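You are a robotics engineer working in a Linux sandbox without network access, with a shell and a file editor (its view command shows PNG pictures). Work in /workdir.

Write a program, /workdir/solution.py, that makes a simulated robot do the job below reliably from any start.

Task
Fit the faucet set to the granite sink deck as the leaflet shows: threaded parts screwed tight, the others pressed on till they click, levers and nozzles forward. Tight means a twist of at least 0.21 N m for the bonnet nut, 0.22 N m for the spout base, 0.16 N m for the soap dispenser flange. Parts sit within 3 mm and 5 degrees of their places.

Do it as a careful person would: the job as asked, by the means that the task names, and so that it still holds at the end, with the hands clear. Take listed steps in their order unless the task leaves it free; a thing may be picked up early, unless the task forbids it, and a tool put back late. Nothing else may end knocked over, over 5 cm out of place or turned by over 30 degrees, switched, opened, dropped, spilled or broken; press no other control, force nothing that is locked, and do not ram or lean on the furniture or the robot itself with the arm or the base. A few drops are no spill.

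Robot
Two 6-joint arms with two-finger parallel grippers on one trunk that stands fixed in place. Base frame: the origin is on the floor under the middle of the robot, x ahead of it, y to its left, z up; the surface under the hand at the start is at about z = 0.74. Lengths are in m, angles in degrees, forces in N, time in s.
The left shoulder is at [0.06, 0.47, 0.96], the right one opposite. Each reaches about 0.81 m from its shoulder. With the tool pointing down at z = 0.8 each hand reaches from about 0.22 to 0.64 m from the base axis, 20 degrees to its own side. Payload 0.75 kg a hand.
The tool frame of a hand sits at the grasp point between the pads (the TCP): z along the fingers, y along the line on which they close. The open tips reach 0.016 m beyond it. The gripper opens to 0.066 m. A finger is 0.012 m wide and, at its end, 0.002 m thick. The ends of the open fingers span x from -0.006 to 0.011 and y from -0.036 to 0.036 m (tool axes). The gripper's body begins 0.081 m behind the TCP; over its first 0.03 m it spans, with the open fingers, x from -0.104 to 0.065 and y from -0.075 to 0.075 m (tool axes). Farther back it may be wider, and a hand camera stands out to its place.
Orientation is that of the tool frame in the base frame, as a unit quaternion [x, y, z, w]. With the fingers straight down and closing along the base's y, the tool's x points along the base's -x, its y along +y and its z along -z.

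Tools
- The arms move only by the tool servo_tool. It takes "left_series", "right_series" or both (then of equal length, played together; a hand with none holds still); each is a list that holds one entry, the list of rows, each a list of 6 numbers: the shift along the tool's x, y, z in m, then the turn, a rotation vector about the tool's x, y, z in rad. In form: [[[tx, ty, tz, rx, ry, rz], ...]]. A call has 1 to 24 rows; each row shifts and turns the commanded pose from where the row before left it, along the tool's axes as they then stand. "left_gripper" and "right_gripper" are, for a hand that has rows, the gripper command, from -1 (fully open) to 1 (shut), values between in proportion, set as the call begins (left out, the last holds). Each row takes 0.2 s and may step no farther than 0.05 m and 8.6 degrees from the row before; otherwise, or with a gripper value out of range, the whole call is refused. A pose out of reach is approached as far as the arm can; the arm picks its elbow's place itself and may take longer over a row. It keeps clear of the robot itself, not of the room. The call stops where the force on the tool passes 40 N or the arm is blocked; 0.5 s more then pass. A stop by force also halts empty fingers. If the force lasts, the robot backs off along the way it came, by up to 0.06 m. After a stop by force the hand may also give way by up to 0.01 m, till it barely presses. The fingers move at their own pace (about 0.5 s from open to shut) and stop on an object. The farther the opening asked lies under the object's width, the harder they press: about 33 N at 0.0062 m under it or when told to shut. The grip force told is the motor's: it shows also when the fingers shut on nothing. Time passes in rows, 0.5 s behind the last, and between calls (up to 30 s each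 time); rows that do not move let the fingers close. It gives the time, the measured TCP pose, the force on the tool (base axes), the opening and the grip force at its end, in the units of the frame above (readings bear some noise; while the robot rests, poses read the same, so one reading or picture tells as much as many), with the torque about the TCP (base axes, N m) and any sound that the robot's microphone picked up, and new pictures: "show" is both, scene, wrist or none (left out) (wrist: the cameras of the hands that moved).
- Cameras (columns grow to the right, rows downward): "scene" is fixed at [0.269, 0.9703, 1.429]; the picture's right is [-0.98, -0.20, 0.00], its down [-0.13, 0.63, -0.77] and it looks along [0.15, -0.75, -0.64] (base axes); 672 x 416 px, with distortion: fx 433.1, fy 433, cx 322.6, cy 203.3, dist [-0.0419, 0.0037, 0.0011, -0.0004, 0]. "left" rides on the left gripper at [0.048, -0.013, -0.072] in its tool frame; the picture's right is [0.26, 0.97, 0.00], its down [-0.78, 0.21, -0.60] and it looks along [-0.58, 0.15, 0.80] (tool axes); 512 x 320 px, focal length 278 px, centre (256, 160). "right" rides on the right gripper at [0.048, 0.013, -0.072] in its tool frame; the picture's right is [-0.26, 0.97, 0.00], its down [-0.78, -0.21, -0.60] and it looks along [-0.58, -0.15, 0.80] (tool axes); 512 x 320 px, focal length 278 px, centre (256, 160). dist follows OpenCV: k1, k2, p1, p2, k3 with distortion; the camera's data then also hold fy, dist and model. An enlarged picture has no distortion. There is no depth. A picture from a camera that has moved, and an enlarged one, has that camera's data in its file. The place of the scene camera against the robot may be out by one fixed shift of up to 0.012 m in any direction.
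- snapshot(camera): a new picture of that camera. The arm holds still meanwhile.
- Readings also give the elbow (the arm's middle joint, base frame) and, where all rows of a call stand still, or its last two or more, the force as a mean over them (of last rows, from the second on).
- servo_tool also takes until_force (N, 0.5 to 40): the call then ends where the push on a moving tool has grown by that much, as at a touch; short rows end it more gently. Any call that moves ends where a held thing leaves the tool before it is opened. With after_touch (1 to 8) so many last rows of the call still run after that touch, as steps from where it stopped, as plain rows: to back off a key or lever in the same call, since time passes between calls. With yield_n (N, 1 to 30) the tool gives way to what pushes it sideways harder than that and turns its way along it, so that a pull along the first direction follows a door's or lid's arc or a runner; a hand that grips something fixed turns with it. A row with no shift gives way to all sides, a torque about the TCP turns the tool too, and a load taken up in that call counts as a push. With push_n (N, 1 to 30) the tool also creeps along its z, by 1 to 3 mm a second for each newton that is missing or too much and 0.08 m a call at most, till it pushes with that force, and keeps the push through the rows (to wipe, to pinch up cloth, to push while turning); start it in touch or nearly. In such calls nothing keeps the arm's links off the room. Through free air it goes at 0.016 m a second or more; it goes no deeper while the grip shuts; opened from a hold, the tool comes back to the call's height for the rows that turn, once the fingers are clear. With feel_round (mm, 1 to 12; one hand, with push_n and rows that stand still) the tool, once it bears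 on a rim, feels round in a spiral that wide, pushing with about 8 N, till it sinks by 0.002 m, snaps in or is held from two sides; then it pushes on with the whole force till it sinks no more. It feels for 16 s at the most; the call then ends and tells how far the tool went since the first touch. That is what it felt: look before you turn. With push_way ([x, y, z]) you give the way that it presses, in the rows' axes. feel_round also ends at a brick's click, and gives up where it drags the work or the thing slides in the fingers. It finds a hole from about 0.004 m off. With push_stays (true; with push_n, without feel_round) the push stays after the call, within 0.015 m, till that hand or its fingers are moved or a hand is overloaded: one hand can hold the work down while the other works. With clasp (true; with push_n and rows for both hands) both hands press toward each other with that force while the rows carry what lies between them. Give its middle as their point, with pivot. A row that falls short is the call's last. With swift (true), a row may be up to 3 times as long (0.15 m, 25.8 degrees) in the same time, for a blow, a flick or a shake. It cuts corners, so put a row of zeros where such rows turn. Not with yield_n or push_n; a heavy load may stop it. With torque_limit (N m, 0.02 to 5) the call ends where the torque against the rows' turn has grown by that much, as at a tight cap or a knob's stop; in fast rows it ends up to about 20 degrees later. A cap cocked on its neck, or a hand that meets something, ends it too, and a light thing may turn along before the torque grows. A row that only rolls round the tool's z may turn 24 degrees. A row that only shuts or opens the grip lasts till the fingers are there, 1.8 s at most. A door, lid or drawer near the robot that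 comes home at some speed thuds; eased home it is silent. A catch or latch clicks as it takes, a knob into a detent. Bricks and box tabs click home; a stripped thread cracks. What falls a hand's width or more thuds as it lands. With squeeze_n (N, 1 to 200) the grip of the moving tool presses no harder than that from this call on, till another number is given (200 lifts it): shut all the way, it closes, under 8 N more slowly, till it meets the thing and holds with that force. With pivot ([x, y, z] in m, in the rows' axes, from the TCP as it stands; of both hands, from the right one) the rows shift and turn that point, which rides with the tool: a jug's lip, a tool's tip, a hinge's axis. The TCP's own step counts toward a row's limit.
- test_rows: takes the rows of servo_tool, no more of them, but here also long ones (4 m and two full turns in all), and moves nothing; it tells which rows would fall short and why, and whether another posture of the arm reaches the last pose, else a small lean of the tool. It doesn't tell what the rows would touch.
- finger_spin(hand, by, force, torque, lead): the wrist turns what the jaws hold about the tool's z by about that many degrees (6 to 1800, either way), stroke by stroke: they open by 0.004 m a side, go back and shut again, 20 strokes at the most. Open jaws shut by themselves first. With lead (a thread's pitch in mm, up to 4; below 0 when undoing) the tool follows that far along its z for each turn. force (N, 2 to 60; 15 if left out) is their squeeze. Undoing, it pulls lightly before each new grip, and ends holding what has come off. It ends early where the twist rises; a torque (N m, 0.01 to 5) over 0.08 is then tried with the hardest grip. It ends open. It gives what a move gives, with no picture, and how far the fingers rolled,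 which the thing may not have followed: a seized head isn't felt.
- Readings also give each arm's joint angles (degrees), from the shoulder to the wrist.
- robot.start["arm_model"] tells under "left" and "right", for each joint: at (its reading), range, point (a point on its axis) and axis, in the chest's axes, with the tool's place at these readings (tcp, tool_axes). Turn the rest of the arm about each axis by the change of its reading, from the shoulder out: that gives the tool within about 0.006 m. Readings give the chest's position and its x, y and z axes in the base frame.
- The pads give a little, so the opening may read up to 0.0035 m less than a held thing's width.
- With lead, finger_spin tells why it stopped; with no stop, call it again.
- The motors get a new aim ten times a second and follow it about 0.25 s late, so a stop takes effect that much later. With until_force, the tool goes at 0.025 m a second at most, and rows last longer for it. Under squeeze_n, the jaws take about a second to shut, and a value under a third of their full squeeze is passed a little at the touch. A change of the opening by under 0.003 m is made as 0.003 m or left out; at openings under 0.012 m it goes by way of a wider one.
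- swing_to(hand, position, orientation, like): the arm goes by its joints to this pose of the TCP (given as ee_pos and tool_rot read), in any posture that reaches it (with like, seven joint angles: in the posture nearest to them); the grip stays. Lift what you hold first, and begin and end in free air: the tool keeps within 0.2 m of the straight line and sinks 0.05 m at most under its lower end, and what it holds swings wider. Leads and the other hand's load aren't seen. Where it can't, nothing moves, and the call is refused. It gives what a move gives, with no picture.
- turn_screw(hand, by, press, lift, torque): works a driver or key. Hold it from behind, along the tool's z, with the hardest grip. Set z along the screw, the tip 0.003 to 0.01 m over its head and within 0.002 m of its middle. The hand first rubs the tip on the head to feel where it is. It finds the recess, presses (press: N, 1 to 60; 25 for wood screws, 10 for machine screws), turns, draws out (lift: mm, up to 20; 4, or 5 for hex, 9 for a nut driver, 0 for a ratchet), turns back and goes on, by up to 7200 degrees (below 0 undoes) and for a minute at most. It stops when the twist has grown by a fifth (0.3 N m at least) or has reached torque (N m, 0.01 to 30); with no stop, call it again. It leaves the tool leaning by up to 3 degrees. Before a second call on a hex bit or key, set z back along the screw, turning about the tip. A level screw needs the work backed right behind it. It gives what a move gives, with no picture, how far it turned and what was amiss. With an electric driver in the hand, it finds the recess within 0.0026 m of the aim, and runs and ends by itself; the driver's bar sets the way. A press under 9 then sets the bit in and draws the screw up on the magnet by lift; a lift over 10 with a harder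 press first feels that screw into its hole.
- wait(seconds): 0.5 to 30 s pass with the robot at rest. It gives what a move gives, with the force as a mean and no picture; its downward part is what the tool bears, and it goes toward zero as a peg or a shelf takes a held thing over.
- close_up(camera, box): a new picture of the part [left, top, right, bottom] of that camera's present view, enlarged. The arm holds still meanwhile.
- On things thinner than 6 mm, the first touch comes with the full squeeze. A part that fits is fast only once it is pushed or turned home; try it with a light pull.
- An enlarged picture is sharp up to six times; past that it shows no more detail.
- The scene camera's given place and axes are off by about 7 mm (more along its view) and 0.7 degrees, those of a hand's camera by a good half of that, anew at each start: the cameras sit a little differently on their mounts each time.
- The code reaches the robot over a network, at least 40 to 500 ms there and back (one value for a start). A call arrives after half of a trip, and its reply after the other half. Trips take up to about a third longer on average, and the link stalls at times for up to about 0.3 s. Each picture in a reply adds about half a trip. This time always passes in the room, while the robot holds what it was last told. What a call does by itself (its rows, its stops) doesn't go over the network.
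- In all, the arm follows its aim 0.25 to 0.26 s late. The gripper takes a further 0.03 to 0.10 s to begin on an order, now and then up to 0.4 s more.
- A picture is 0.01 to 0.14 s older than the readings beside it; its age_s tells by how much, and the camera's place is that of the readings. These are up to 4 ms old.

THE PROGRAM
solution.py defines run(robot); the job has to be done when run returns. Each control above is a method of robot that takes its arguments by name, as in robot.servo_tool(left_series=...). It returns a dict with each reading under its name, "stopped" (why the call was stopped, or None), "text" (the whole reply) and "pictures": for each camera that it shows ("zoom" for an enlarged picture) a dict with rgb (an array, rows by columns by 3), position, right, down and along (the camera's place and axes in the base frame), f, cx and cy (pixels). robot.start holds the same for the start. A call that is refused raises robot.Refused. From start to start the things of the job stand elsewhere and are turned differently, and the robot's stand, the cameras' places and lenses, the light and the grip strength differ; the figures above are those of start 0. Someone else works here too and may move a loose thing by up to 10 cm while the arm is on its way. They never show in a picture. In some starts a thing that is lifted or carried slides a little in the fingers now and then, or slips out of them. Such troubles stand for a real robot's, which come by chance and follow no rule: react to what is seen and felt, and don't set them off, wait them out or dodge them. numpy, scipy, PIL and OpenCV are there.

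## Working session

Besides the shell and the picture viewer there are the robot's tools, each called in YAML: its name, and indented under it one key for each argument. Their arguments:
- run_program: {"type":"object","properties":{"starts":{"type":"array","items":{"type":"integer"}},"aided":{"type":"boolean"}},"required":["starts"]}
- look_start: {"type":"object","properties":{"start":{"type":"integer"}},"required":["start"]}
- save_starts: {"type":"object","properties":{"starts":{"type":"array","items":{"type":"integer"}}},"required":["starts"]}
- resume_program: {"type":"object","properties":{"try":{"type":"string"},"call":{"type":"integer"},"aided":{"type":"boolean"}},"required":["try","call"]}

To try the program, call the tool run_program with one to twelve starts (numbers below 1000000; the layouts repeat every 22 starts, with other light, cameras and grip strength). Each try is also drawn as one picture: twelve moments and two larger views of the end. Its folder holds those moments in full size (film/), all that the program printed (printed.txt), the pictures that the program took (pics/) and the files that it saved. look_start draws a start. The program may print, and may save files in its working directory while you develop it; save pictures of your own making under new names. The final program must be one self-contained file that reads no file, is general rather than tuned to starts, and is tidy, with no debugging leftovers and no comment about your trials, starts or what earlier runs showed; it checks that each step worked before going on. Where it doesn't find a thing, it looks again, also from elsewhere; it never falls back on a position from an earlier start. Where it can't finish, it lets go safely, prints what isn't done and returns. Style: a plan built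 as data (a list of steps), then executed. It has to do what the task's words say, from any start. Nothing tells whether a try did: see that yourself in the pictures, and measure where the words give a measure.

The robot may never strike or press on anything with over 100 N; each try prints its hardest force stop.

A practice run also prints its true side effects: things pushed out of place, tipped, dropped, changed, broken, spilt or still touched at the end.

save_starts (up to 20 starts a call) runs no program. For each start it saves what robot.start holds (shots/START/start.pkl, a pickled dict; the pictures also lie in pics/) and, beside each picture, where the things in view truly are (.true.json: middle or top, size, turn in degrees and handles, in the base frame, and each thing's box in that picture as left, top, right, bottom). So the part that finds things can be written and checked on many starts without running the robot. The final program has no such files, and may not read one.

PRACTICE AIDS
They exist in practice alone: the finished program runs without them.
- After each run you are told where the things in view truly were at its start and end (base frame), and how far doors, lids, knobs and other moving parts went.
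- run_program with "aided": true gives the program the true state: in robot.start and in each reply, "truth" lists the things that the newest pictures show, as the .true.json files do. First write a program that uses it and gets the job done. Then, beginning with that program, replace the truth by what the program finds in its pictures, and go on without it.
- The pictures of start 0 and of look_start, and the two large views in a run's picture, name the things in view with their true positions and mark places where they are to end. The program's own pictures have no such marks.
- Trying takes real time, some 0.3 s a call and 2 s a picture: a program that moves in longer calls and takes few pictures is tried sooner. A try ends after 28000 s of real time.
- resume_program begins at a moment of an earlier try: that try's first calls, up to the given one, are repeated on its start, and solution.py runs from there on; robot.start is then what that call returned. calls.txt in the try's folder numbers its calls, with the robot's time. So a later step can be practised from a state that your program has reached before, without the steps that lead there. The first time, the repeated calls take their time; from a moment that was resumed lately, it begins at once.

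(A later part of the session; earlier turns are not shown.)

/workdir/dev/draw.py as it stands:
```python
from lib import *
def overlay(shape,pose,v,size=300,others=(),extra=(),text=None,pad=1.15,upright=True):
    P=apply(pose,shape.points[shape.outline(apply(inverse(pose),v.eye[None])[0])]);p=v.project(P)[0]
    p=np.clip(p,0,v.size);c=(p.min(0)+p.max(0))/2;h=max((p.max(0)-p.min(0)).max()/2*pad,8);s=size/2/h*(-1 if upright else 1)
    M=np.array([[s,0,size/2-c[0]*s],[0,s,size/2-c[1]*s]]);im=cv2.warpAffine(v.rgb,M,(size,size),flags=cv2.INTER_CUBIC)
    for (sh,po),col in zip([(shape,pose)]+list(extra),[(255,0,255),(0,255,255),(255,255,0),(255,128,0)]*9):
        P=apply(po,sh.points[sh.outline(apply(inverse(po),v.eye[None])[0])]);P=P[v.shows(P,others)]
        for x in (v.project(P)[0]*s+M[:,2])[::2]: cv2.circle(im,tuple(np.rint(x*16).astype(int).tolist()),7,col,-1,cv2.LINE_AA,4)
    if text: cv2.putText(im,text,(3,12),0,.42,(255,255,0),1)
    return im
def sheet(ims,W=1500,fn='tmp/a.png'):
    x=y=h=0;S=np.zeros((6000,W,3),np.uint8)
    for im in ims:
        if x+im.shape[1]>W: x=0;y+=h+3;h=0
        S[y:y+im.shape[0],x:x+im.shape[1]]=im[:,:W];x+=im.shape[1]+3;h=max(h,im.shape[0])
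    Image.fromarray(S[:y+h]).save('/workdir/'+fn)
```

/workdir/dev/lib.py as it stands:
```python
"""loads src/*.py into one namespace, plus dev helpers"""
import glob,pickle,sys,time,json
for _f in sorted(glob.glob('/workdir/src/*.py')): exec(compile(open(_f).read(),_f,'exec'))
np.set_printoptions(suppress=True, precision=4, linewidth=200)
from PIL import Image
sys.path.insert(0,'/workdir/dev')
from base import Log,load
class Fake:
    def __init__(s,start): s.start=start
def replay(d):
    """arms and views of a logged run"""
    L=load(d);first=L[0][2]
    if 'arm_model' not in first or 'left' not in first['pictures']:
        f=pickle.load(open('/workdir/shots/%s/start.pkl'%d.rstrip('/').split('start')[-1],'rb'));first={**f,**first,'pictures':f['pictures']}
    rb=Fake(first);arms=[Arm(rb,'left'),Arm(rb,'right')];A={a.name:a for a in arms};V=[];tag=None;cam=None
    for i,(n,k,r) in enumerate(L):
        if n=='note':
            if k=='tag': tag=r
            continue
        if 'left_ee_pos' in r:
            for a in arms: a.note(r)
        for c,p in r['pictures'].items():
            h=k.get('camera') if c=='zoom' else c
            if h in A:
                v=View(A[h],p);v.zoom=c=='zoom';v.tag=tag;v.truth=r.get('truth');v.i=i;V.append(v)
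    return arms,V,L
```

```bash
cd /workdir; cat src/72_survey.py; cat tmp/simC.txt | cut -c1-260 | tail -70
```

```text
# ---------------------------------------------------------------- surveying the table

HEADROOM = 0.215
RECOGNISED = 0.27


class Surveyor(Handler):
    """Looks over the whole table, and finds the deck and the parts."""

    def home(self, step):
        return self.scene.deck.pose @ shift(0, STATIONS[step.station] * MM, step.seat * MM)

    def outlooks(self, arm, targets, tilts, sweep):
        """Tool poses high over the table from which the camera looks at the targets, as far as the arm can take them."""
        count = len(targets)
        tools, eyes, sights = self.cameras(arm, self.random.uniform(-sweep, sweep, count), self.random.uniform(*tilts, count))
        body = apply(tools, self.scene.hand.points(GRIP_OPEN))
        distance = (HEADROOM + 0.025 + eyes[:, 2] - body[..., 2].min(1)) / np.maximum(-sights[:, 2], 0.1)
        places = targets - distance[:, None] * sights - eyes
        tools = shift(*places.T) @ tools
        q, ahead = arm.solve(tools), body[..., 0] + places[:, :1]
        farthest = np.where(np.abs(places[:, 1] + 0.38) < 0.1, 0.78, 0.68)
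        return tools[arm.comfortable(q) & (np.abs(q[:, 0]) < 100 * DEG) & (q[:, 2] < 145 * DEG) & (places[:, 1] * arm.side > -0.12)
                     & (distance < 0.62) & (ahead.max(1) < farthest) & (ahead.min(1) > 0.08)]

    def viewpoints(self, arm, varied):
        """Tool poses that look steeply down on all of an arm's side; if varied, also slanting ones for the calibration."""
        grid = np.array(list(itertools.product(np.arange(0.24, 0.77, 0.04), np.arange(-0.08, 0.7, 0.04) * arm.side, [TABLE])))
        grid = grid[grid[:, 1] > -0.56]
        chosen = []
        for x, y, tilt in itertools.product((0.38, 0.58), (-0.03, 0.15, 0.33), (-25, 5, 30)) if varied else ():
            chosen += list(self.outlooks(arm, np.tile([x, y * arm.side, TABLE], (150, 1)), (tilt - 14, tilt + 14), 120)[:1])
        offered = np.concatenate([self.outlooks(arm, grid, (-60, 0), 180) for _ in range(6)])
        worth = np.array([arm.sample.within(arm.sample.tool @ inverse(tool)).shows(grid) * unit(tool[:3, 3] + 0.07 * UP - grid)[:, 2] ** 8
                          for tool in [*chosen, *offered]])
        seen, worth = 0.05 + worth[:len(chosen)].sum(0), worth[len(chosen):]
        for _ in range(9 if varied else 13):
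            best = np.log(seen + worth).sum(1).argmax()
            chosen.append(offered[best])
            seen, worth[best] = seen + worth[best], 0
        return chosen

    def tour(self, varied=False):
        """Views of the whole table from both hands."""
        views = []
        for arm in sorted(self.arms, key=lambda arm: arm is not self.arm):
            self.use(arm)
            arm.set_gap(GRIP_OPEN)
            relief = self.scene.relief()
            tools = [tool for tool in self.viewpoints(arm, varied) if self.clear(arm.solve(tool)[None], relief)]
            while tools:
                nearest = np.abs(arm.solve(np.array(tools)) - arm.goal).max(1).argmin()
                self.travel(tools.pop(nearest), show="wrist", rest=3)
                views.append(arm.view())
        return views

    def calibrate(self):
        """Finds the errors of the arms and the height of the table; returns the views taken and the points seen in them."""
        calibration, self.scene.table = Calibration(self.arms), TABLE + HEADROOM - 0.02
        for self.arm in self.arms:
            self.park()
        for _ in range(3):
            for view in self.tour(varied=True):
                calibration.add(view)
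            if calibration.adjust():
                heights = calibration.points[:, 2] - DECK_HEIGHT
                self.scene.table = np.median(heights[np.abs(heights - TABLE) < 0.014])
                return calibration.views, calibration.points
        raise Failed("the cameras can't be calibrated")

    def find_deck(self, overview, views):
        scene, deck = self.scene, self.scene.shapes["deck"]
        if not scene.things:
            scene.add("deck", np.eye(4))
            for kind, y in STATIONS.items():
                scene.add(kind, shift(y=y * MM))
        rough = [confirm(deck, pose, views, (3, 3, 1, 0.1, 0.1, 1))
                 for pose in overview.search(deck, turned(deck, shift(z=DECK_HEIGHT), math.pi), 3)]
        moved = max(rough, key=MERIT)[1] @ turn(2, [0, math.pi]) @ inverse(scene.deck.pose)
        merit, moved = max((confirm(scene.assembly(), pose, views, (2, 2, 1, 0.01, 0.01, 0.5), count=10) for pose in moved), key=MERIT)
        if merit < RECOGNISED:
            raise Lost("the deck can't be found")
        scene.move_deck(moved)
        scene.table = scene.deck.pose[2, 3] - DECK_HEIGHT

    def find_leaflet(self, points):
        """Puts a board through the feature points that rise behind the deck."""
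        offsets = points - self.scene.deck.middle
        points = near = points[(np.abs(offsets - [0.25, 0, 0.13]) < [0.19, 0.4, 0.15]).all(1)]
        for limit in (0.05, 0.02, 0.008, 0.004):
            if len(near) < 20:
                return
            middle = near.mean(0)
            normal = np.linalg.svd(near - middle, full_matrices=False)[2][2]
            near = points[np.abs((points - middle) @ normal) < limit]
        normal *= np.sign(normal[2])
        pose = shift(*middle) @ turn(2, math.atan2(-normal[1], -normal[0])) @ turn(1, -math.acos(normal[2]))
        across = np.percentile(apply(inverse(pose), near)[:, 1], [3, 97]).mean()
        self.scene.add("leaflet", pose @ shift((self.scene.table - middle[2]) / pose[2, 0], across), loose=True)

    def candidates(self, kind, overview, oddness):
        """Poses at which a kind of thing may be, each with how unusual it is."""
        shape, found = self.scene.shapes[kind], []
        if kind in ("tray", "stand"):
            return [(pose, 0) for pose in overview.search(shape, turned(shape, np.eye(4), math.pi), 3)]
        if family(kind) in SLOTS:
            holder, x, y, z = SLOTS[family(kind)]
            slots = [thing.pose @ turn(2, end) @ shift(-x * MM, side * MM, z * MM) for thing in self.scene.of_kind(holder)
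                     for end in (0, math.pi) for side in {y, -y}]
            found = [(slot @ turn(2, yaw * DEG), 0) for slot in slots for yaw in (range(-48, 49, 6) if kind == "spout" else [0])]
        for poses, odd in self.lying(kind) if oddness or not found else ():
            found += [(pose, odd) for pose in overview.search(shape, poses, 5)] if odd <= oddness else []
        return found

    def lying(self, kind):
        """For each way that a part can rest: its poses at all headings, and how unusual it is."""
        shape = self.scene.shapes[kind]
        for rest, oddness in rest_poses(kind, shape):
            period = 2 * math.pi if family(kind) in KEYED or abs(rest[2, 2]) < 0.99 else math.pi / 3 if kind == "nut" else 0
            yield turned(shape, rest, period), oddness

    def on_top(self, kind, overview):
        """Offers of the poses in which a part may have fallen on the deck, the tray or the stand."""
        scene, shape, offers = self.scene, self.scene.shapes[kind], []
        for top, (poses, _) in itertools.product(scene.of_kind("deck", "tray", "stand"), self.lying(kind)):
            height = top.pose[2, 3] + top.shape.high[2] - scene.table
            found = [Thing(kind, shape, pose) for pose in overview.search(shape, shift(z=height) @ poses, 60)]
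            found = [thing for thing in found if (np.abs(apply(inverse(top.pose), thing.middle[None])[0, :2]) < top.shape.high[:2]).all()]
            offers += [(kind, thing.pose, 2) for thing in found
                       if not any(thing.overlaps(other) for other in scene.on_deck() if other is not top)][:3]
        return offers

    def recognise(self, wanted, views, offers):
        """Adds the wanted kinds to the scene at the offered (kind, pose, oddness) that match best; returns those still wanted."""
        scene, rated = self.scene, []
        for kind, pose, oddness in offers:
            shape = scene.shapes[kind]
            others = scene.around(apply(pose, shape.middle[None])[0])
            lean = 0.05 if pose[2, 2] > 0.999 and kind != "spout" else 1.5
            fits = [confirm(shape, pose, views, (2.5, 2.5, 1, lean, lean, 4), others)]
            if kind == "sprayer" and fits[0][0] > 0.17:
                fits += [confirm(shape, rolled, views, (3, 3, 1, 6, 6, 4), others) for rolled in fits[0][1] @ turn(2, SPINS[::6])]
            merit, pose = max(fits, key=MERIT)
            thing, holders = Thing(kind, shape, pose, True), ["tray", "stand"] if oddness > 1 else SLOTS.get(family(kind), [])[:1]
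            gain = merit - 0.03 * oddness - RECOGNISED
            if gain > 0:
                rivals = [other for other in scene.things if other.kind not in holders and (other.loose or oddness < 2)]
                rated.append((gain - sum(0.2 if other.kind == "leaflet" else 1 for other in rivals if thing.overlaps(other)), thing))
        places = []
        for gain, thing in sorted(rated, key=MERIT, reverse=True):
            place = next((place for place in places if thing.overlaps(next(iter(place.values()))[1])), None)
            if place is not None:
                place.setdefault(thing.kind, (gain, thing))
            elif gain > 0:
                places.append({thing.kind: (gain, thing)})
        gains = np.reshape([max(place.get(kind, [0])[0], 0) for kind in wanted for place in places], (len(wanted), len(places)))
        chosen = {row: places[column][wanted[row]][1] for row, column in zip(*linear_sum_assignment(gains, maximize=True)) if gains[row, column]}
        scene.things += chosen.values()
        return [kind for row, kind in enumerate(wanted) if row not in chosen]

    def on_station(self, step):
        """Offers of the poses in which a part may have been left on its station."""
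        yaws = SPINS[::3] if family(step.part) in KEYED else SPINS[:12:3] if step.part == "nut" else [0]
        poses = [shift(z=rise * MM) @ turn(2, yaw) for rise in np.arange(0, step.entry - step.seat + 4, 4) for yaw in yaws]
        if step.ring:
            poses += [shift(z=(step.entry + 1) * MM) @ turn(2, yaw) @ shift(-12 * MM) @ turn(1, tilt * DEG) @ shift(14 * MM)
                      for yaw in SPINS[::6] for tilt in (15, 22, 29, 36)]
        return [(step.part, self.home(step) @ pose, 2) for pose in poses]

    def find_all(self, views, steps, points=None):
        """Finds the deck, the tray, the stand and the parts for the steps anew; returns the kinds that it could not find."""
        scene, overview, parts = self.scene, Overview(views, self.scene.table), [step.part for step in steps]
        known = [thing for thing in scene.things + scene.unseen if thing.is_part]
        earlier = [(thing.kind, thing.pose, 0) for thing in known]
        scene.things = [thing for thing in scene.things if not thing.loose or thing.kind == "leaflet"]
        scene.unseen = known
        self.find_deck(overview, views)
        if points is not None:
            self.find_leaflet(points)
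        self.recognise(["tray", "stand"], views, [(kind, *offer) for kind in ("tray", "stand") for offer in self.candidates(kind, overview, 0)])
        overview.blot_out([thing for thing in scene.things if thing.shape.radius > 0.1])
        parts = self.recognise(parts, views, [offer for offer in earlier if offer[0] != steps[0].part])
        for oddness in (1,) if earlier else (0, 1):
            offers = [(kind, *offer) for kind in sorted(set(parts)) for offer in self.candidates(kind, overview, oddness)]
            offers += [offer for offer in earlier + self.on_station(steps[0]) if offer[0] in parts] if earlier else []
            parts = self.recognise(parts, views, offers)
        if earlier and steps[0].part in parts:
            parts = self.recognise(parts, views, self.on_top(steps[0].part, Overview(views, scene.table)))
        scene.things += [Thing("rails", scene.shapes["rails"], thing.pose, True) for thing in scene.of_kind("tray")]
        scene.unseen = [thing for thing in known if thing.kind in parts and not any(map(thing.overlaps, scene.of_kind(thing.kind)))]
        return parts

    def survey(self, steps):
        """Looks over the table, and again from other places while a part for the steps is missing."""
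        scene = self.scene
        views, points = (self.tour(), None) if scene.things else self.calibrate()
        for _ in range(2):
            if not self.find_all(views, steps, points):
                break
            views, points = views + self.tour(), None
        else:
            self.find_all(views, steps)
        if scene.area is None:
            scene.area = np.vstack([apply(thing.pose, thing.shape.sparse)[:, :2] for thing in scene.things if thing.kind != "sprayer"])

== 2 red cartridge: r4> l0 2s; spout base: l1 (str90) 1s; nut: r1 (str85) 1s; cold lever: r2 (top30) 4s; blue button: r1 (top30) 1s; red button: r4> l1 3s; cap: [air gap body]l0 (DRAG -1 [-24 -2] 9 True) l2 3s; cover: [cap]l1 (DRAG -1 [24 2] 0 True) l1 3s; pum

== 3 gasket: r8> l4 4s; blue cartridge: r4> l0 2s; red cartridge: r4> l0 2s; blue button: r4> l1 2s; red button: r4> l1 3s; cover: l4 (vis0.3) 1s; flange: r2 (str85) 1s; pump: r5 (vis0.0) 10s; pump head: l5> r1 (top30) 4s; sprayer: l13> l10 l14 l14 r8 l7 l3 39

== 4 gasket: r8> l4 4s; blue cartridge: r3> l0 2s; red cartridge: r3> l0 2s; blue button: r4> l1 2s; red button: r4> l1 3s; cap: [holder]l3> [cover]l4> [soap stud]r1 (DRAG 1 [-34 3] -12 True) [soap stud]r1 (DRAG 1 [-14 3] -17 True) l3 7s; cover: [soap stud]r1 

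== 5 cap: [air gap body]l1 (DRAG -1 [-34 -3] 12 True) l2 3s; cover: r7> l4 8s; pump: r4 (vis0.0) (look0.6) 2s; pump head: [holder]r0 (DRAG 1 [-14 -2] 7 True) l10> r1 10s; sprayer: [cover]l1 (DRAG -1 [34 0] -5 True) l13> r10 r0 38s; 522 calls 89 s

== 6 red cartridge: r4> l0 2s; nut: [cold lever]r3> [pump head]l4> [cap]l3> [hot lever]l4> [soap stud]r1 (DRAG 1 [-43 6] -16 True) [cover]r4> [air gap body]l0 (DRAG -1 [-24 5] -7 True) r17> l1 22s; escutcheon: r5> l1 3s; cover: r9> l5 7s; pump head: [holder]r0

== 7 spout base: r4 (str35) 1s; nut: l2 (str85) 1s; cold lever: r1 (top25) 3s; hot lever: l2 (top30) 4s; blue button: r1 (top25) 1s; red button: r4 (top30) 1s; pump: r6 12s; sprayer: l15> r11 r1 42s; spout: l7 (vis0.0) 10s; 466 calls 92 s

== 8 red cartridge: r3> l0 5s; nut: l2 (str75) 1s; cold lever: r2 (top30) 4s; blue button: r2 (top30) 1s; red button: r4> l1 2s; cover: r8> l5 10s; pump: r8> r4 (vis0.4) (look0.6) 9s; pump head: <fit mount next_move cheapest> !!!! there is no way to bring the 

== 9 gasket: r8> l4 5s; red cartridge: r4> l1 2s; spout base: l1 (str95) 1s; nut: r6 (str45) 1s; cold lever: l3 (top40) 3s; blue button: r3 (top40) 1s; red button: r4> l1 2s; cap: r4> l1 3s; cover: r7> l1 14s; holder: r2 (top30) 2s; pump: r8> r4 (vis0.0) (look

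== 10 gasket: r8> l4 4s; red cartridge: r3> l0 2s; nut: l2 (str75) 1s; cold lever: r4> l1 (top30) 4s; blue button: r3 (top30) 1s; red button: r4> l1 2s; holder: r2 (top30) 2s; pump: r12> r4 (vis0.4) (look0.6) 11s; pump head: l4> r1 5s; sprayer: l14> r10 r4 34s

== 11 gasket: r8> l4 4s; blue cartridge: r4> l0 2s; red cartridge: r4> l1 2s; blue button: r4> l1 2s; cover: l5 <fit mount grab grab travel> !!!! no free way 4s; pump: r5 (vis0.0) 2s; pump head: l5> l1 12s; sprayer: l13 r8 l1 24s; 493 calls 81 s

== 12 spout base: l5 <fit mount grab grab travel> !!!! no free way 1s; nut: [cap]l3> [holder]l3> [hot lever]l4> [pump head]l3> [escutcheon]r3> [air gap body]l0 (DRAG -1 [-53 -9] 19 True) [soap stud]r1 (DRAG 1 [-13 -4] 14 True) r5 (str80) 16s; pump: r9> r4 (vis

== 13 gasket: r8> l4 3s; blue cartridge: r5> l2 2s; red cartridge: r4> l1 2s; spout base: l1 (str85) 1s; nut: r7> l4 (str65) 4s; cold lever: l3 (top35) 3s; blue button: r5 (top35) 1s; red button: r4> l1 2s; cap: [pump head]l4> [air gap body]l0 (DRAG -1 [-34 -4

== 14 red cartridge: r4> l0 2s; nut: l1 (str90) 1s; cold lever: r4> l1 (top25) 4s; blue button: r2 (top30) 1s; red button: r4> l1 3s; cover: l5 (vis0.3) 5s; pump head: l4> r1 4s; sprayer: l14> r10 r1 38s; 516 calls 83 s

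== 15 red cartridge: r4> l0 2s; nut: l2 (str85) 1s; cold lever: l2 (top30) 3s; blue button: r2 (top30) 1s; red button: r4> l1 2s; cover: l5 (vis0.2) 6s; pump: r10> r4 (vis0.0) 9s; pump head: l5> r1 5s; sprayer: l13> r10 r2 47s; 510 calls 101 s

== 16 pump: r4 (vis0.4) 2s; sprayer: l17> r10 r1 36s; 476 calls 78 s

== 17 red cartridge: r3> l1 3s; red button: r4> l1 3s; cover: l7> l4 12s; pump: r4 (vis0.0) (look0.6) 2s; pump head: l4> r1 5s; sprayer: l21> r10 r1 29s; 510 calls 84 s

== 19 red cartridge: r4> l1 2s; spout base: l4 (vis0.4) (str35) 1s; nut: r2 (str95) 1s; nut: l2 (str85) 1s; cold lever: r1 (top25) 4s; hot lever: l1 (top25) 4s; blue button: r2 (top25) 1s; red button: r5> l1 (top30) 2s; cover: l7 14s; sprayer: l14> r11 r1 49s;
```

```bash
cd /workdir; cat dev/harness.py; cat dev/sim.py | head -120
```

```text
"""dev wrappers: log of calls, overlays of fits, state snapshots"""
import lib
from lib import *
from draw import overlay,sheet
import os
class H:
    out=None;tiles=[];robot=None;t0=time.time();nsheet=0
def say(*a):
    print(*a,file=H.out,flush=True)
def fmt(x,k=1000,n=1): return '['+' '.join(f'{v*k:.{n}f}' for v in np.ravel(x))+']'
def start(robot):
    H.out=open('out.txt','w');H.robot=Log(robot);H.tiles=[];H.nsheet=0;return H.robot
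def flush():
    if H.tiles:
        x=y=h=0;W=1500;S=np.zeros((4000,W,3),np.uint8)
        for im in H.tiles:
            if x+im.shape[1]>W: x=0;y+=h+3;h=0
            S[y:y+im.shape[0],x:x+im.shape[1]]=im[:,:W];x+=im.shape[1]+3;h=max(h,im.shape[0])
        Image.fromarray(S[:y+h]).save(f'sheet{H.nsheet:02d}.jpg',quality=88);H.nsheet+=1;H.tiles=[]
def tile(im,text=None):
    im=np.ascontiguousarray(im).copy()
    if text: cv2.putText(im,text,(3,12),0,.42,(255,255,0),1)
    H.tiles.append(im)
    if sum(t.shape[0]*t.shape[1] for t in H.tiles)>1500*900: flush()
NAMES={}
_locate=lib.locate
def locate_(shape,pose,views,spread,frame=None,others=(),**k):
    p,s=_locate(shape,pose,views,spread,frame,others,**k)
    if H.out and not getattr(H,'quiet',False):
        n=NAMES.get(id(shape),'deck+');c=shape.middle if frame is None or n!='deck+' else frame[:3,3];m=apply(p,c[None])[0]-apply(pose,c[None])[0]
        say(f'   fit {n} {spread[0]} score {s:.2f} moved {fmt(m)} turned {fmt(Rotation.from_matrix((p@inverse(pose))[:3,:3]).as_rotvec(),1/DEG)} -> {fmt(p[:3,3])}')
        if (spread[0]==3.5 and spread[1]<1 or spread[0]==1) and s<getattr(H,'last',0)+.06: return p,s
        H.last=s
        try: tile(overlay(shape,p,views[-1],size=240,others=others,text=f'{H.base+H.robot.n} {n} {s:.2f}'))
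        except Exception as e: say('overlay',e)
    return p,s
lib.locate=locate_;locate=locate_
_call=Arm.call
def call_(self,rows,**o):
    goal=self.target;r=_call(self,rows,**o);e=to_step(inverse(goal)@self.pose)
    extra=[l for l in r['text'].split('\n') if not l.startswith(('left_','right_','time_s','chest','left joints allow','right joints allow','stops so far'))]
    say(f'{H.base+H.robot.n} t{r["time_s"]:.0f} {self.name[0]} n{len(rows)} {({k:(np.round(v,2).tolist() if k in("push_way","pivot") else v) for k,v in o.items() if k!="show"} or "")} at {fmt(self.pose[:3,3])} err {fmt(self.pose[:3,3]-goal[:3,3])} {fmt(goal[:3,:3]@e[3:],1/DEG)} F{fmt(self.force,1,0)} T{fmt(self.torque,1,2)} gap {self.gap*1e3:.1f}'+(f' push {self.push:.0f}' if self.push else ''),' | '.join(x for x in extra if x.strip())[:300])
    return r
Arm.call=call_
def names(w):
    for k,s in w.scene.shapes.items(): NAMES[id(s)]=k
def scene_zoom(P,size=.08,text=''):
    c=H.robot.start['pictures']['scene'];d=np.array(P)-c['position'];z=d@c['along'];u=c['cx']+c['f']*(d@c['right'])/z;v=c['cy']+c['f']*(d@c['down'])/z;h=max(size*c['f']/z/2,30)
    r=H.robot.close_up(camera='scene',box=[int(u-1.6*h),int(v-h),int(u+1.6*h),int(v+h)]);im=r['pictures']['zoom']['rgb']
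    tile(cv2.resize(im,None,fx=240/im.shape[0],fy=240/im.shape[0],interpolation=cv2.INTER_AREA),f'{H.robot.n} {text}')
def wide(v,text=''):
    tile(cv2.resize(v.rgb[::-1,::-1],(384,240),interpolation=cv2.INTER_AREA),f'{H.robot.n} {text}')
def resumed(robot,number):
    """fills in what robot.start lacks after a resume"""
    first=pickle.load(open(f'/workdir/shots/{number}/start.pkl','rb'))
    H.first=first;robot.start={**first,**robot.start,'pictures':first['pictures']}
def snap(w,tag):
    th=w.scene.things
    S=dict(call=H.base+H.robot.n,things=[(t.kind,t.pose,t.loose) for t in th],arm=w.arm and w.arm.name,load=w.load and th.index(w.load),hold=w.hold,grip=w.grip and w.grip.__dict__,
           scene={k:v for k,v in w.scene.__dict__.items() if k not in('shapes','hand','things','unseen')},deck=(getattr(w,'deck_place',None),getattr(w,'returns_left',6)),arms=[{k:getattr(a,k) for k in('errors','goal','way','trim','push','aim','aim_known','grip')} for a in w.arms])
    pickle.dump(S,open(f'snap_{tag}.pkl','wb'));say('SNAP',tag,S['call'])
H.base=0
def restore(robot,cls,fn,plan=PLAN):
    S=pickle.load(open('/workdir/runs/'+fn,'rb'));w=cls(robot,plan);names(w);w.scene.__dict__.update(S['scene']);H.base=S['call']
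    for k,p,l in S['things']: w.scene.add(k,p,l)
    if not w.scene.of_kind('rails'): w.scene.add('rails',w.scene.of_kind('tray')[0].pose,True)
    w.deck_place,w.returns_left=S.get('deck',(None,6))
    for a,d in zip(w.arms,S['arms']):
        a.__dict__.update(d);a.sample=Arm(Fake(H.first),a.name).sample;a.sample.arm=a
        if a.name==S['arm']: w.arm=a
    if S['load'] is not None: w.load=w.scene.things[S['load']];w.hold=S['hold'];w.grip=Grip(**{k:v for k,v in S['grip'].items() if k!='place'})
    return w
def side_look(w,P,size=.04,dist=.16,tilts=(62,55,48),text='',yaws=(0,-15,15,-30,30,-45,45,-60,60),px=400):
    a=w.arm;P=np.array(P);rel=w.scene.relief(w.load)
    for tilt in tilts:
      for yaw in yaws:
        for dd in(dist,dist*1.3,dist*1.7):
          R=hand_down(yaw*DEG,tilt*DEG);d=R[:3,:3]@unit(np.array([-.25,.1*a.side,.95]))
          T=shift(*(P-d*dd-R[:3,:3]@[.048,-.013*a.side,-.072]))@R;q=a.solve(T)
          if a.comfortable(q) and w.clear(q[None],rel):
            try: w.travel(T,show='wrist')
            except Failed: continue
            v=a.view().enlarged(P+size/2*np.vstack([np.eye(3),-np.eye(3)]));H.robot.note('tag',('side',text,P))
            tile(cv2.resize(v.rgb[::-1,::-1],None,fx=px/v.rgb.shape[0],fy=px/v.rgb.shape[0]),f'{H.robot.n} {text}');return v
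    say('no side look',text)

def truth(w,name):
    return [(t['centre'],t['foot_top_z'],t['yaw'],t['tilt']) for t in w.arm.reply.get('truth',[]) if name in t['name']]
def save_scene(w,V=None):
    pickle.dump((w.scene.table,[(t.kind,t.pose,t.loose) for t in w.scene.things]),open('things.pkl','wb'))
    pickle.dump([a.errors for a in w.arms],open('errors.pkl','wb'))
"""offline kinematic robot for checking routes: python3 dev/sim.py START..."""
import sys;sys.path.insert(0,'/workdir/dev')
import lib,traceback
from lib import *
def fmt(x,k=1000,n=0): return '['+' '.join(f'{v*k:.{n}f}' for v in np.ravel(x))+']'
class Rb:
    class Refused(Exception): pass
    def __init__(s,start): s.start=start
N=dict(calls=0,rows=0,pics=0)
class G: W=None
def play(self,path,rest=2,show='none',**o):
    self.reply=None
    if not len(path): return
    self.goal=path[-1]
    assert not np.isnan(path).any()
    self.read=self.goal;N['calls']+=1;N['rows']+=len(path)+rest;N['pics']+=show!='none';self.cut_short=False;self.aim_known=True
    bad=~((np.array(path)>self.limits[:,0]-5*DEG)&(np.array(path)<self.limits[:,1]+[5*DEG,1.5*DEG,5*DEG,5*DEG,5*DEG,5*DEG])).all()
    if bad: print('   LIMITS',np.degrees(path[-1]))
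Arm.play=play
Arm.swing=lambda s,q:play(s,[q])
Arm.view=lambda s:None
def fingers(s,gap,**o):
    s.set_gap(gap);s.gap=gap if gap>0.001 and gap!=.048 else G.W.pending
Arm.fingers=fingers
_sg=Arm.set_gap
def sg(s,g):
    _sg(s,g)
    if not G.W.load and g>0 and g!=.048: s.gap=g
Arm.set_gap=sg
class Sim(Job):
    log=[]
    def survey(s,steps):
        if s.failed: raise SystemExit
    def free_hand(s): s.failed=True
    def sight(s,t,v): pass
    def measure_hold(s): pass
    def follow_deck(s,*a): return np.eye(4)
    def look_at(s,thing,tool=None):
        super().look_at(thing,tool);v=s.arm.sample.with_gap(GRIP_OPEN);P=apply(thing.pose,thing.shape.sparse)
        vis=v.within(v.tool@inverse(s.arm.target)).shows(P,s.scene.around(thing.middle,thing)).mean()
        if vis<.6: s.log.append(f'(look{vis:.1f})')
    def grab(s,thing,move):
        s.pending=move.grip.width*MM;s.log.append(('' if thing.kind==s.step.part else f'[{thing.kind}]')+f'{move.arm.name[0]}{move.cost:.0f}'+('' if move.final else '>'));super().grab(thing,move)
    def drag(s,side,pose):
        d=s.scene.deck.pose;r=super().drag(side,pose);s.log.append(f'(DRAG {side} {fmt((pose-d)[:2,3])} {heading(inverse(s.deck_place)@pose)/DEG:.0f} {r})');return r
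    def line_up(self,step,goal):
        arm, mouth = self.arm, shift(z=self.headroom(step)) @ goal
        rim = apply(mouth, lathe((14, -8), (14, 0), (7, 0), sides=12)[0].reshape(-1, 3))
        t=self.lookout(self.places_near(mouth @ inverse(self.hold), (20, 35, 50, 65)), rim, margin=1);self.travel(t)
        v=arm.sample.with_gap(arm.gap);vis=v.within(v.tool@inverse(t)).shows(rim,[(self.load.shape,t@self.hold)]).mean()
        if vis<.5: self.log.append(f'(vis{vis:.1f})')
        # straight glide to the mouth must be free
        rel=self.scene.relief(self.load,.33);top=shift(z=.018)@mouth@inverse(self.hold)
        if not self.clear(np.linspace(arm.goal,arm.solve(top,arm.goal),8),rel,1): self.log.append('(GLIDE)')
        if step.ring: return goal
        for h in np.linspace(self.headroom(step)+.018,0,12):
            T=shift(z=h)@goal@inverse(self.hold);arm.glide(T)
            if not arm.comfortable(arm.goal): self.log.append('(UNCOMF)');break
        return goal
    def enter(s,step,seat): return seat
    def hook(s,step,goal):
        closing=(goal@inverse(s.hold))[:3,1];goal=s.line_up(step,about(goal,from_step(np.r_[0,0,0,-RING_TILT*closing@goal[:3,:3]]))@goal)
        s.arm.glide(shift(z=.02)@goal@inverse(s.hold));th=s.load;s.let_go();th.pose=s.home(step);s.router.push_on(th);return True
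    def fasten(s,step,seat):
        s.arm.glide(seat)
        if step.twist:
            lo,hi=s.stroke(shift(z=2*MM)@seat@s.hold)
            if hi-lo<100*DEG: s.log.append(f'(str{(hi-lo)/DEG:.0f})')
        th=s.load;s.let_go()
        if family(step.part) in TOPS:
            try:
                m=s.router.push_on(th);a=math.degrees(math.acos(-m.grasp[2,2]))
                if a>25: s.log.append(f'(top{a:.0f})')
            except Failed: s.log.append('(NOTOP)')
        return True
    def check(s,step,thing):
        s.look_at(thing,s.arm.target)
        return 0,heading(inverse(s.home(step))@thing.pose) if family(step.part) in KEYED else 0
    def fit(s,step):
        s.log=[];t=time.time();s.step=step
        try: super().fit(step)
        except Exception as e:
            s.log.append('<'+' '.join(f.name for f in traceback.extract_tb(e.__traceback__)[1:])+'>')
            if not isinstance(e,Failed): traceback.print_exc()
            if SKIP:
                s.log.append(f'!!!! {e}');s.load=None;th=s.part_for(step);th.pose,th.loose=s.home(step),False
                s.arm.goal=s.arm.read=s.arm.solve(shift(0.22, 0.55 * s.arm.side, 1.12) @ hand_down(0, 0))
            else: raise
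        finally:
            if len(s.log)>1 or time.time()-t>8 or int(s.log[0][1:])>9: print(f'{step.part}: {" ".join(s.log)} {time.time()-t:.0f}s',end='; ',flush=True)
SKIP=True
lib.print=lambda *a:None if 'fitted' in a[0] else print('\n  !!',*a)
def load_scene(W,d):
    W.scene.table,T=pickle.load(open(f'/workdir/runs/{d}/things.pkl','rb'))
    for k,p,l in T: W.scene.add(k,p,l)
    if not W.scene.of_kind('rails'): W.scene.add('rails',W.scene.of_kind('tray')[0].pose,True)
    W.scene.area=np.vstack([apply(t.pose,t.shape.sparse)[:,:2] for t in W.scene.things if t.kind!='sprayer'])
def world(d,upto=0):
    if isinstance(d,int): d=D[d]
    n=int(d.split('start')[-1])%22
    W=G.W=Sim(Rb(pickle.load(open(f'/workdir/shots/{n if n<20 else 0}/start.pkl','rb'))),PLAN);W.failed=False
    load_scene(W,d)
    for W.arm in W.arms: W.park()
    for s in PLAN[:upto]:
        t=W.part_for(s);t.pose=W.home(s);t.loose=False
    W.to_do=W.to_do[upto:]
    return W
D=sorted([d.split('/')[-2] for d in glob.glob('/workdir/runs/03[12]_*/things.pkl')],key=lambda d:int(d.split('start')[1]))
if __name__=='__main__':
  for d in sys.argv[1:]:
    d,_,u=d.partition(':');W=world(int(d) if d.isdigit() else d,int(u or 0))
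    print('\n==',d,end=' ');t=time.time()
    try: W.carry_out()
    except SystemExit: pass
    print(N['calls'],'calls',round(time.time()-t),'s');N.update(calls=0,rows=0,pics=0)
```

```bash
cd /workdir; grep -n "ring lean\|grab\|stopped\|deck+" runs/037_start14/out.txt | cut -c1-170 | head -50; echo; grep -n "ring lean\|grab\|stopped\|deck+" runs/037_start16/out.txt | cut -c1-170; ls runs/037_start14
```

```text
7:  grab #7 r cost 2 grip gasket -2/9.0 tilt 25 at [377 -325 785]
16:   ring lean 0.4 at [-155.5 -409.3 25.9] hold [7.0 0.5 14.4] gap 0.0493 2.1
20:   ring lean 19.8 at [-19.7 28.2 47.4] hold [7.3 0.3 14.2] gap 0.0493 2.0
21:   fit deck+ 2 score 0.35 moved [0.3 -0.1 0.0] turned [0.1 -0.0 -0.1] -> [0.4 2.1 -0.3]
53:   ring lean 35.9 at [-3.3 -4.8 20.9] hold [7.3 0.1 13.2] gap 0.0512 3.6
65:   ring lean 33.2 at [-2.8 -2.4 22.8] hold [7.5 0.4 13.6] gap 0.0512 2.9
70:   ring lean 32.7 at [-2.1 -3.1 23.6] hold [7.4 0.6 13.4] gap 0.0512 2.9
78:   ring lean 32.5 at [-1.7 -3.4 22.2] hold [7.5 0.3 13.3] gap 0.0512 2.9
90:   ring lean 35.5 at [-1.7 -2.5 20.8] hold [7.4 0.2 12.6] gap 0.0512 2.9
93:   ring lean 36.1 at [-1.6 -2.3 20.6] hold [7.4 0.2 12.9] gap 0.0512 2.9
105:   ring lean 35.9 at [-1.6 -1.6 20.3] hold [7.7 0.5 11.4] gap 0.051 3.0
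115:   ring lean 35.4 at [-1.8 -1.7 20.6] hold [7.9 0.6 10.7] gap 0.051 2.5
120:   ring lean 35.3 at [-1.6 -1.8 20.5] hold [9.0 0.3 9.7] gap 0.051 2.7
132:   ring lean 36.0 at [-1.7 -2.2 21.2] hold [9.5 0.1 7.0] gap 0.0507 1.3
133:109 t121 r n2  at [529.6 82.1 837.5] err [3.2 7.0 -13.8] [0.1 0.4 0.4] F[0 1 -0] T[-0.08 0.01 0.02] gap 50.4 stopped in row 1 (right hand): the held thing left the to
137:   ring lean 35.1 at [-2.3 -3.0 21.8] hold [9.4 -0.2 5.7] gap 0.0501 2.5
138:112 t125 r n2  at [537.3 90.7 841.3] err [7.7 8.6 3.8] [1.5 -1.0 0.2] F[6 9 1] T[-0.12 0.20 0.08] gap 30.8 stopped in row 2 (right hand): the held thing left the tool
142:   ring lean 16.0 at [2.4 7.2 31.9] hold [4.7 -0.4 -0.4] gap 0.0235 1.7

7:  grab #7 r cost 1 grip gasket -2/9.0 tilt 15 at [374 -329 790]
16:   ring lean 0.2 at [-113.8 -388.0 27.9] hold [4.8 -0.8 13.9] gap 0.049 2.5
20:   ring lean 20.0 at [-6.1 34.4 46.9] hold [5.9 -0.4 13.8] gap 0.0488 2.5
21:   fit deck+ 2 score 0.52 moved [-0.8 -0.3 -1.0] turned [0.1 -0.1 -0.2] -> [0.0 3.6 -1.7]
53:   ring lean 22.7 at [-3.2 -2.4 27.0] hold [5.5 -0.3 12.9] gap 0.051 3.7
61:   ring lean 23.2 at [-2.5 -1.9 24.8] hold [5.6 -0.3 13.3] gap 0.051 3.7
73:   ring lean 23.0 at [-1.8 -1.8 22.7] hold [5.3 -0.0 13.1] gap 0.051 3.7
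85:   ring lean 15.1 at [-2.2 -1.5 21.8] hold [7.0 -0.1 11.0] gap 0.0503 1.4
97:   ring lean 15.4 at [-1.3 -0.3 26.3] hold [5.9 -0.0 12.6] gap 0.0503 1.4
109:   ring lean 1.9 at [-1.9 -1.7 17.8] hold [6.3 -0.4 13.6] gap 0.0503 0.8
114:   fit deck+ 2 score 0.51 moved [0.2 0.2 0.2] turned [-0.0 0.0 0.2] -> [0.3 -1.7 0.4]
calls.txt
film
film.png
log.pkl
out.txt
pics
printed.txt
sheet00.jpg
snap_0_6.pkl
solution.py
steps.txt
```

```bash
cd /workdir; sed -n 17,66p runs/037_start14/out.txt | cut -c1-150
```

```text
15 t34 r n17  at [508.4 106.8 867.6] err [-1.3 0.5 2.4] [-0.1 -0.1 0.2] F[-0 -0 2] T[-0.20 0.15 0.09] gap 49.3 
   fit gasket 1.2 score 0.76 moved [0.3 -0.1 -0.2] turned [0.0 0.1 -0.1] -> [7.3 0.3 14.2]
   fit gasket 3.5 score 0.77 moved [0.3 -0.1 -0.3] turned [-0.0 0.2 -0.3] -> [7.4 0.3 14.1]
   ring lean 19.8 at [-19.7 28.2 47.4] hold [7.3 0.3 14.2] gap 0.0493 2.0
   fit deck+ 2 score 0.35 moved [0.3 -0.1 0.0] turned [0.1 -0.0 -0.1] -> [0.4 2.1 -0.3]
18 t37 r n8  at [525.6 74.5 869.8] err [-0.8 -0.6 0.5] [-0.4 -0.0 0.0] F[14 14 -2] T[-0.20 0.11 0.05] gap 49.3 
19 t39 r n4  at [527.0 74.1 857.1] err [0.6 -0.9 -4.2] [-0.3 0.3 0.0] F[-9 -8 1] T[-0.10 0.06 0.03] gap 49.3 
20 t40 r n4  at [527.9 74.6 856.2] err [1.5 -0.5 0.9] [-0.0 0.0 -0.1] F[-3 -3 2] T[-0.17 0.12 0.05] gap 49.3 
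21 t41 r n3  at [528.3 74.5 854.6] err [1.9 -0.5 3.3] [0.3 -0.0 -0.3] F[3 2 3] T[-0.18 0.13 0.05] gap 49.3 
22 t42 r n2  at [528.0 74.4 852.9] err [1.7 -0.6 1.6] [0.3 -0.2 -0.4] F[3 3 3] T[-0.17 0.16 0.03] gap 49.3 
23 t43 r n2  at [526.0 74.4 848.9] err [-0.4 -0.6 -2.4] [0.2 -0.0 -0.4] F[2 3 2] T[-0.21 0.13 0.08] gap 49.3 
24 t44 r n2  at [525.9 74.4 848.4] err [-0.5 -0.6 -2.9] [0.2 0.0 -0.4] F[-1 -2 2] T[0.00 -0.06 -0.01] gap 49.3 
25 t45 r n2  at [525.5 74.5 848.6] err [-0.9 -0.5 -2.7] [-0.0 0.1 -0.2] F[-13 -12 1] T[0.11 -0.08 -0.06] gap 49.3 
26 t46 r n2  at [525.8 74.8 849.5] err [-0.6 -0.2 -1.8] [-0.0 0.2 -0.3] F[-12 -12 1] T[0.16 -0.12 -0.07] gap 49.3 
27 t47 r n2  at [525.8 74.8 849.5] err [-0.6 -0.2 -1.8] [-0.0 0.2 -0.3] F[-6 -5 1] T[0.07 -0.07 -0.01] gap 49.3 
28 t48 r n2  at [525.8 74.8 850.1] err [-0.5 -0.2 -1.2] [-0.2 0.3 -0.3] F[-11 -11 1] T[0.14 -0.05 -0.07] gap 49.3 
29 t49 r n2  at [526.6 75.8 852.1] err [0.2 0.8 0.8] [-0.1 0.2 -0.2] F[-12 -12 1] T[0.15 -0.13 -0.07] gap 49.3 
30 t50 r n2  at [526.6 75.9 851.6] err [0.2 0.8 0.3] [-0.0 0.1 -0.2] F[-1 -2 3] T[-0.14 0.17 0.07] gap 49.3 
31 t51 r n2  at [526.7 75.9 850.7] err [0.4 0.9 -0.6] [0.1 0.1 -0.4] F[5 3 3] T[-0.22 0.10 0.09] gap 49.3 
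32 t52 r n2  at [526.6 76.3 850.2] err [0.2 1.3 -1.1] [0.2 -0.1 -0.3] F[3 3 2] T[-0.19 0.12 0.05] gap 49.3 
33 t53 r n2  at [525.5 75.5 846.3] err [-0.8 0.5 -5.0] [0.1 0.1 -0.3] F[4 4 2] T[-0.19 0.11 0.07] gap 50.1 
34 t55 r n2  at [525.2 75.2 845.3] err [-1.1 0.2 -6.0] [-0.0 0.0 -0.1] F[-3 -2 2] T[-0.03 -0.05 0.01] gap 51.2 
35 t56 r n2  at [525.1 75.0 844.9] err [-1.3 -0.0 -6.4] [-0.1 0.2 -0.1] F[-10 -9 1] T[0.10 -0.14 -0.06] gap 51.2 
36 t57 r n2  at [525.3 75.4 846.6] err [-1.1 0.4 -4.7] [-0.1 0.2 0.0] F[-12 -11 2] T[0.15 -0.14 -0.08] gap 51.2 
37 t58 r n2  at [526.1 74.8 846.9] err [-0.3 -0.3 -4.4] [-0.2 0.3 -0.0] F[-12 -13 0] T[0.15 -0.11 -0.10] gap 51.2 
38 t59 r n2  at [526.6 75.3 846.4] err [0.3 0.2 -4.9] [-0.1 0.2 -0.0] F[-13 -12 1] T[0.14 -0.12 -0.07] gap 51.2 
39 t60 r n2  at [526.8 75.3 846.5] err [0.5 0.3 -4.8] [-0.1 0.2 -0.0] F[-11 -12 0] T[0.12 -0.11 -0.09] gap 51.2 
40 t61 r n2  at [526.9 75.3 846.5] err [0.6 0.2 -4.8] [-0.1 0.2 -0.0] F[-6 -6 2] T[-0.03 0.03 -0.01] gap 51.2 
41 t62 r n2  at [527.6 74.7 846.2] err [1.3 -0.3 -5.0] [-0.1 0.1 -0.0] F[-3 -1 2] T[-0.10 0.03 0.04] gap 51.2 
42 t63 r n2  at [527.8 74.8 845.9] err [1.4 -0.2 -5.4] [0.0 0.0 -0.1] F[3 4 2] T[-0.20 0.11 0.08] gap 51.2 
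43 t64 r n2  at [527.6 74.4 844.6] err [1.2 -0.6 -6.7] [0.0 0.0 -0.1] F[4 5 2] T[-0.14 0.17 0.08] gap 51.2 
44 t65 r n2  at [527.4 74.6 844.3] err [1.0 -0.4 -7.0] [0.0 0.0 -0.1] F[5 4 2] T[-0.05 0.12 0.07] gap 51.2 
45 t66 r n2  at [525.4 74.5 840.8] err [-1.0 -0.6 -10.5] [-0.2 0.2 -0.1] F[8 8 1] T[-0.09 0.15 0.07] gap 51.2 
46 t66 r n1  at [525.2 74.4 840.6] err [-1.1 -0.6 -10.7] [-0.2 0.2 -0.1] F[8 7 1] T[-0.10 0.13 0.06] gap 51.2 
   fit gasket 1.2 score 0.39 moved [1.6 -0.3 1.7] turned [0.3 -1.4 -0.2] -> [8.9 0.0 15.9]
   fit gasket 3.5 score 0.76 moved [0.4 -0.2 -1.1] turned [1.5 -16.2 -0.6] -> [7.3 0.1 13.2]
   ring lean 35.9 at [-3.3 -4.8 20.9] hold [7.3 0.1 13.2] gap 0.0512 3.6
48 t68 r n2  at [525.0 74.1 840.2] err [-1.3 -0.9 -11.1] [-0.4 0.4 -0.2] F[-7 -7 0] T[0.14 -0.13 -0.04] gap 51.2 
49 t69 r n2  at [525.9 75.0 845.2] err [-0.4 -0.1 -6.1] [-0.5 0.5 -0.2] F[-10 -10 -0] T[0.17 -0.10 -0.04] gap 51.2 
50 t70 r n2  at [527.4 76.6 849.8] err [1.0 1.6 -1.5] [-0.2 0.2 -0.2] F[-13 -12 1] T[0.16 -0.08 -0.01] gap 51.2 
51 t71 r n2  at [527.5 76.7 849.7] err [1.1 1.7 -1.6] [-0.2 0.1 -0.2] F[-3 -3 2] T[-0.18 0.14 0.08] gap 51.2 
52 t72 r n2  at [527.5 77.2 848.4] err [1.2 2.2 -2.9] [0.1 -0.1 -0.3] F[4 2 2] T[-0.18 0.13 0.05] gap 51.2 
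53 t73 r n2  at [526.4 76.9 844.3] err [0.0 1.9 -7.0] [0.1 0.0 -0.2] F[3 4 2] T[-0.14 0.15 0.09] gap 51.2 
54 t74 r n2  at [525.8 76.8 843.2] err [-0.5 1.8 -8.1] [0.0 0.1 -0.1] F[1 1 2] T[-0.05 0.08 0.04] gap 51.2 
55 t75 r n2  at [525.9 76.7 842.9] err [-0.5 1.7 -8.4] [-0.0 0.0 -0.1] F[-0 -0 2] T[-0.06 -0.02 0.01] gap 51.2 
56 t76 r n1  at [525.9 76.5 842.8] err [-0.4 1.5 -8.5] [-0.1 0.1 -0.1] F[-2 -1 1] T[0.12 -0.11 -0.08] gap 51.2 
   fit gasket 1.2 score 0.73 moved [0.1 0.3 0.3] turned [-0.1 2.9 0.1] -> [7.5 0.4 13.6]
   fit gasket 3.5 score 0.76 moved [0.1 0.3 0.2] turned [-0.1 3.3 0.5] -> [7.6 0.4 13.4]
   ring lean 33.2 at [-2.8 -2.4 22.8] hold [7.5 0.4 13.6] gap 0.0512 2.9
58 t77 r n2  at [526.8 75.6 843.3] err [0.5 0.6 -8.0] [-0.2 0.2 -0.1] F[-12 -12 2] T[0.10 -0.12 -0.06] gap 51.2 
```

View /workdir/runs/037_start14/sheet00.jpg

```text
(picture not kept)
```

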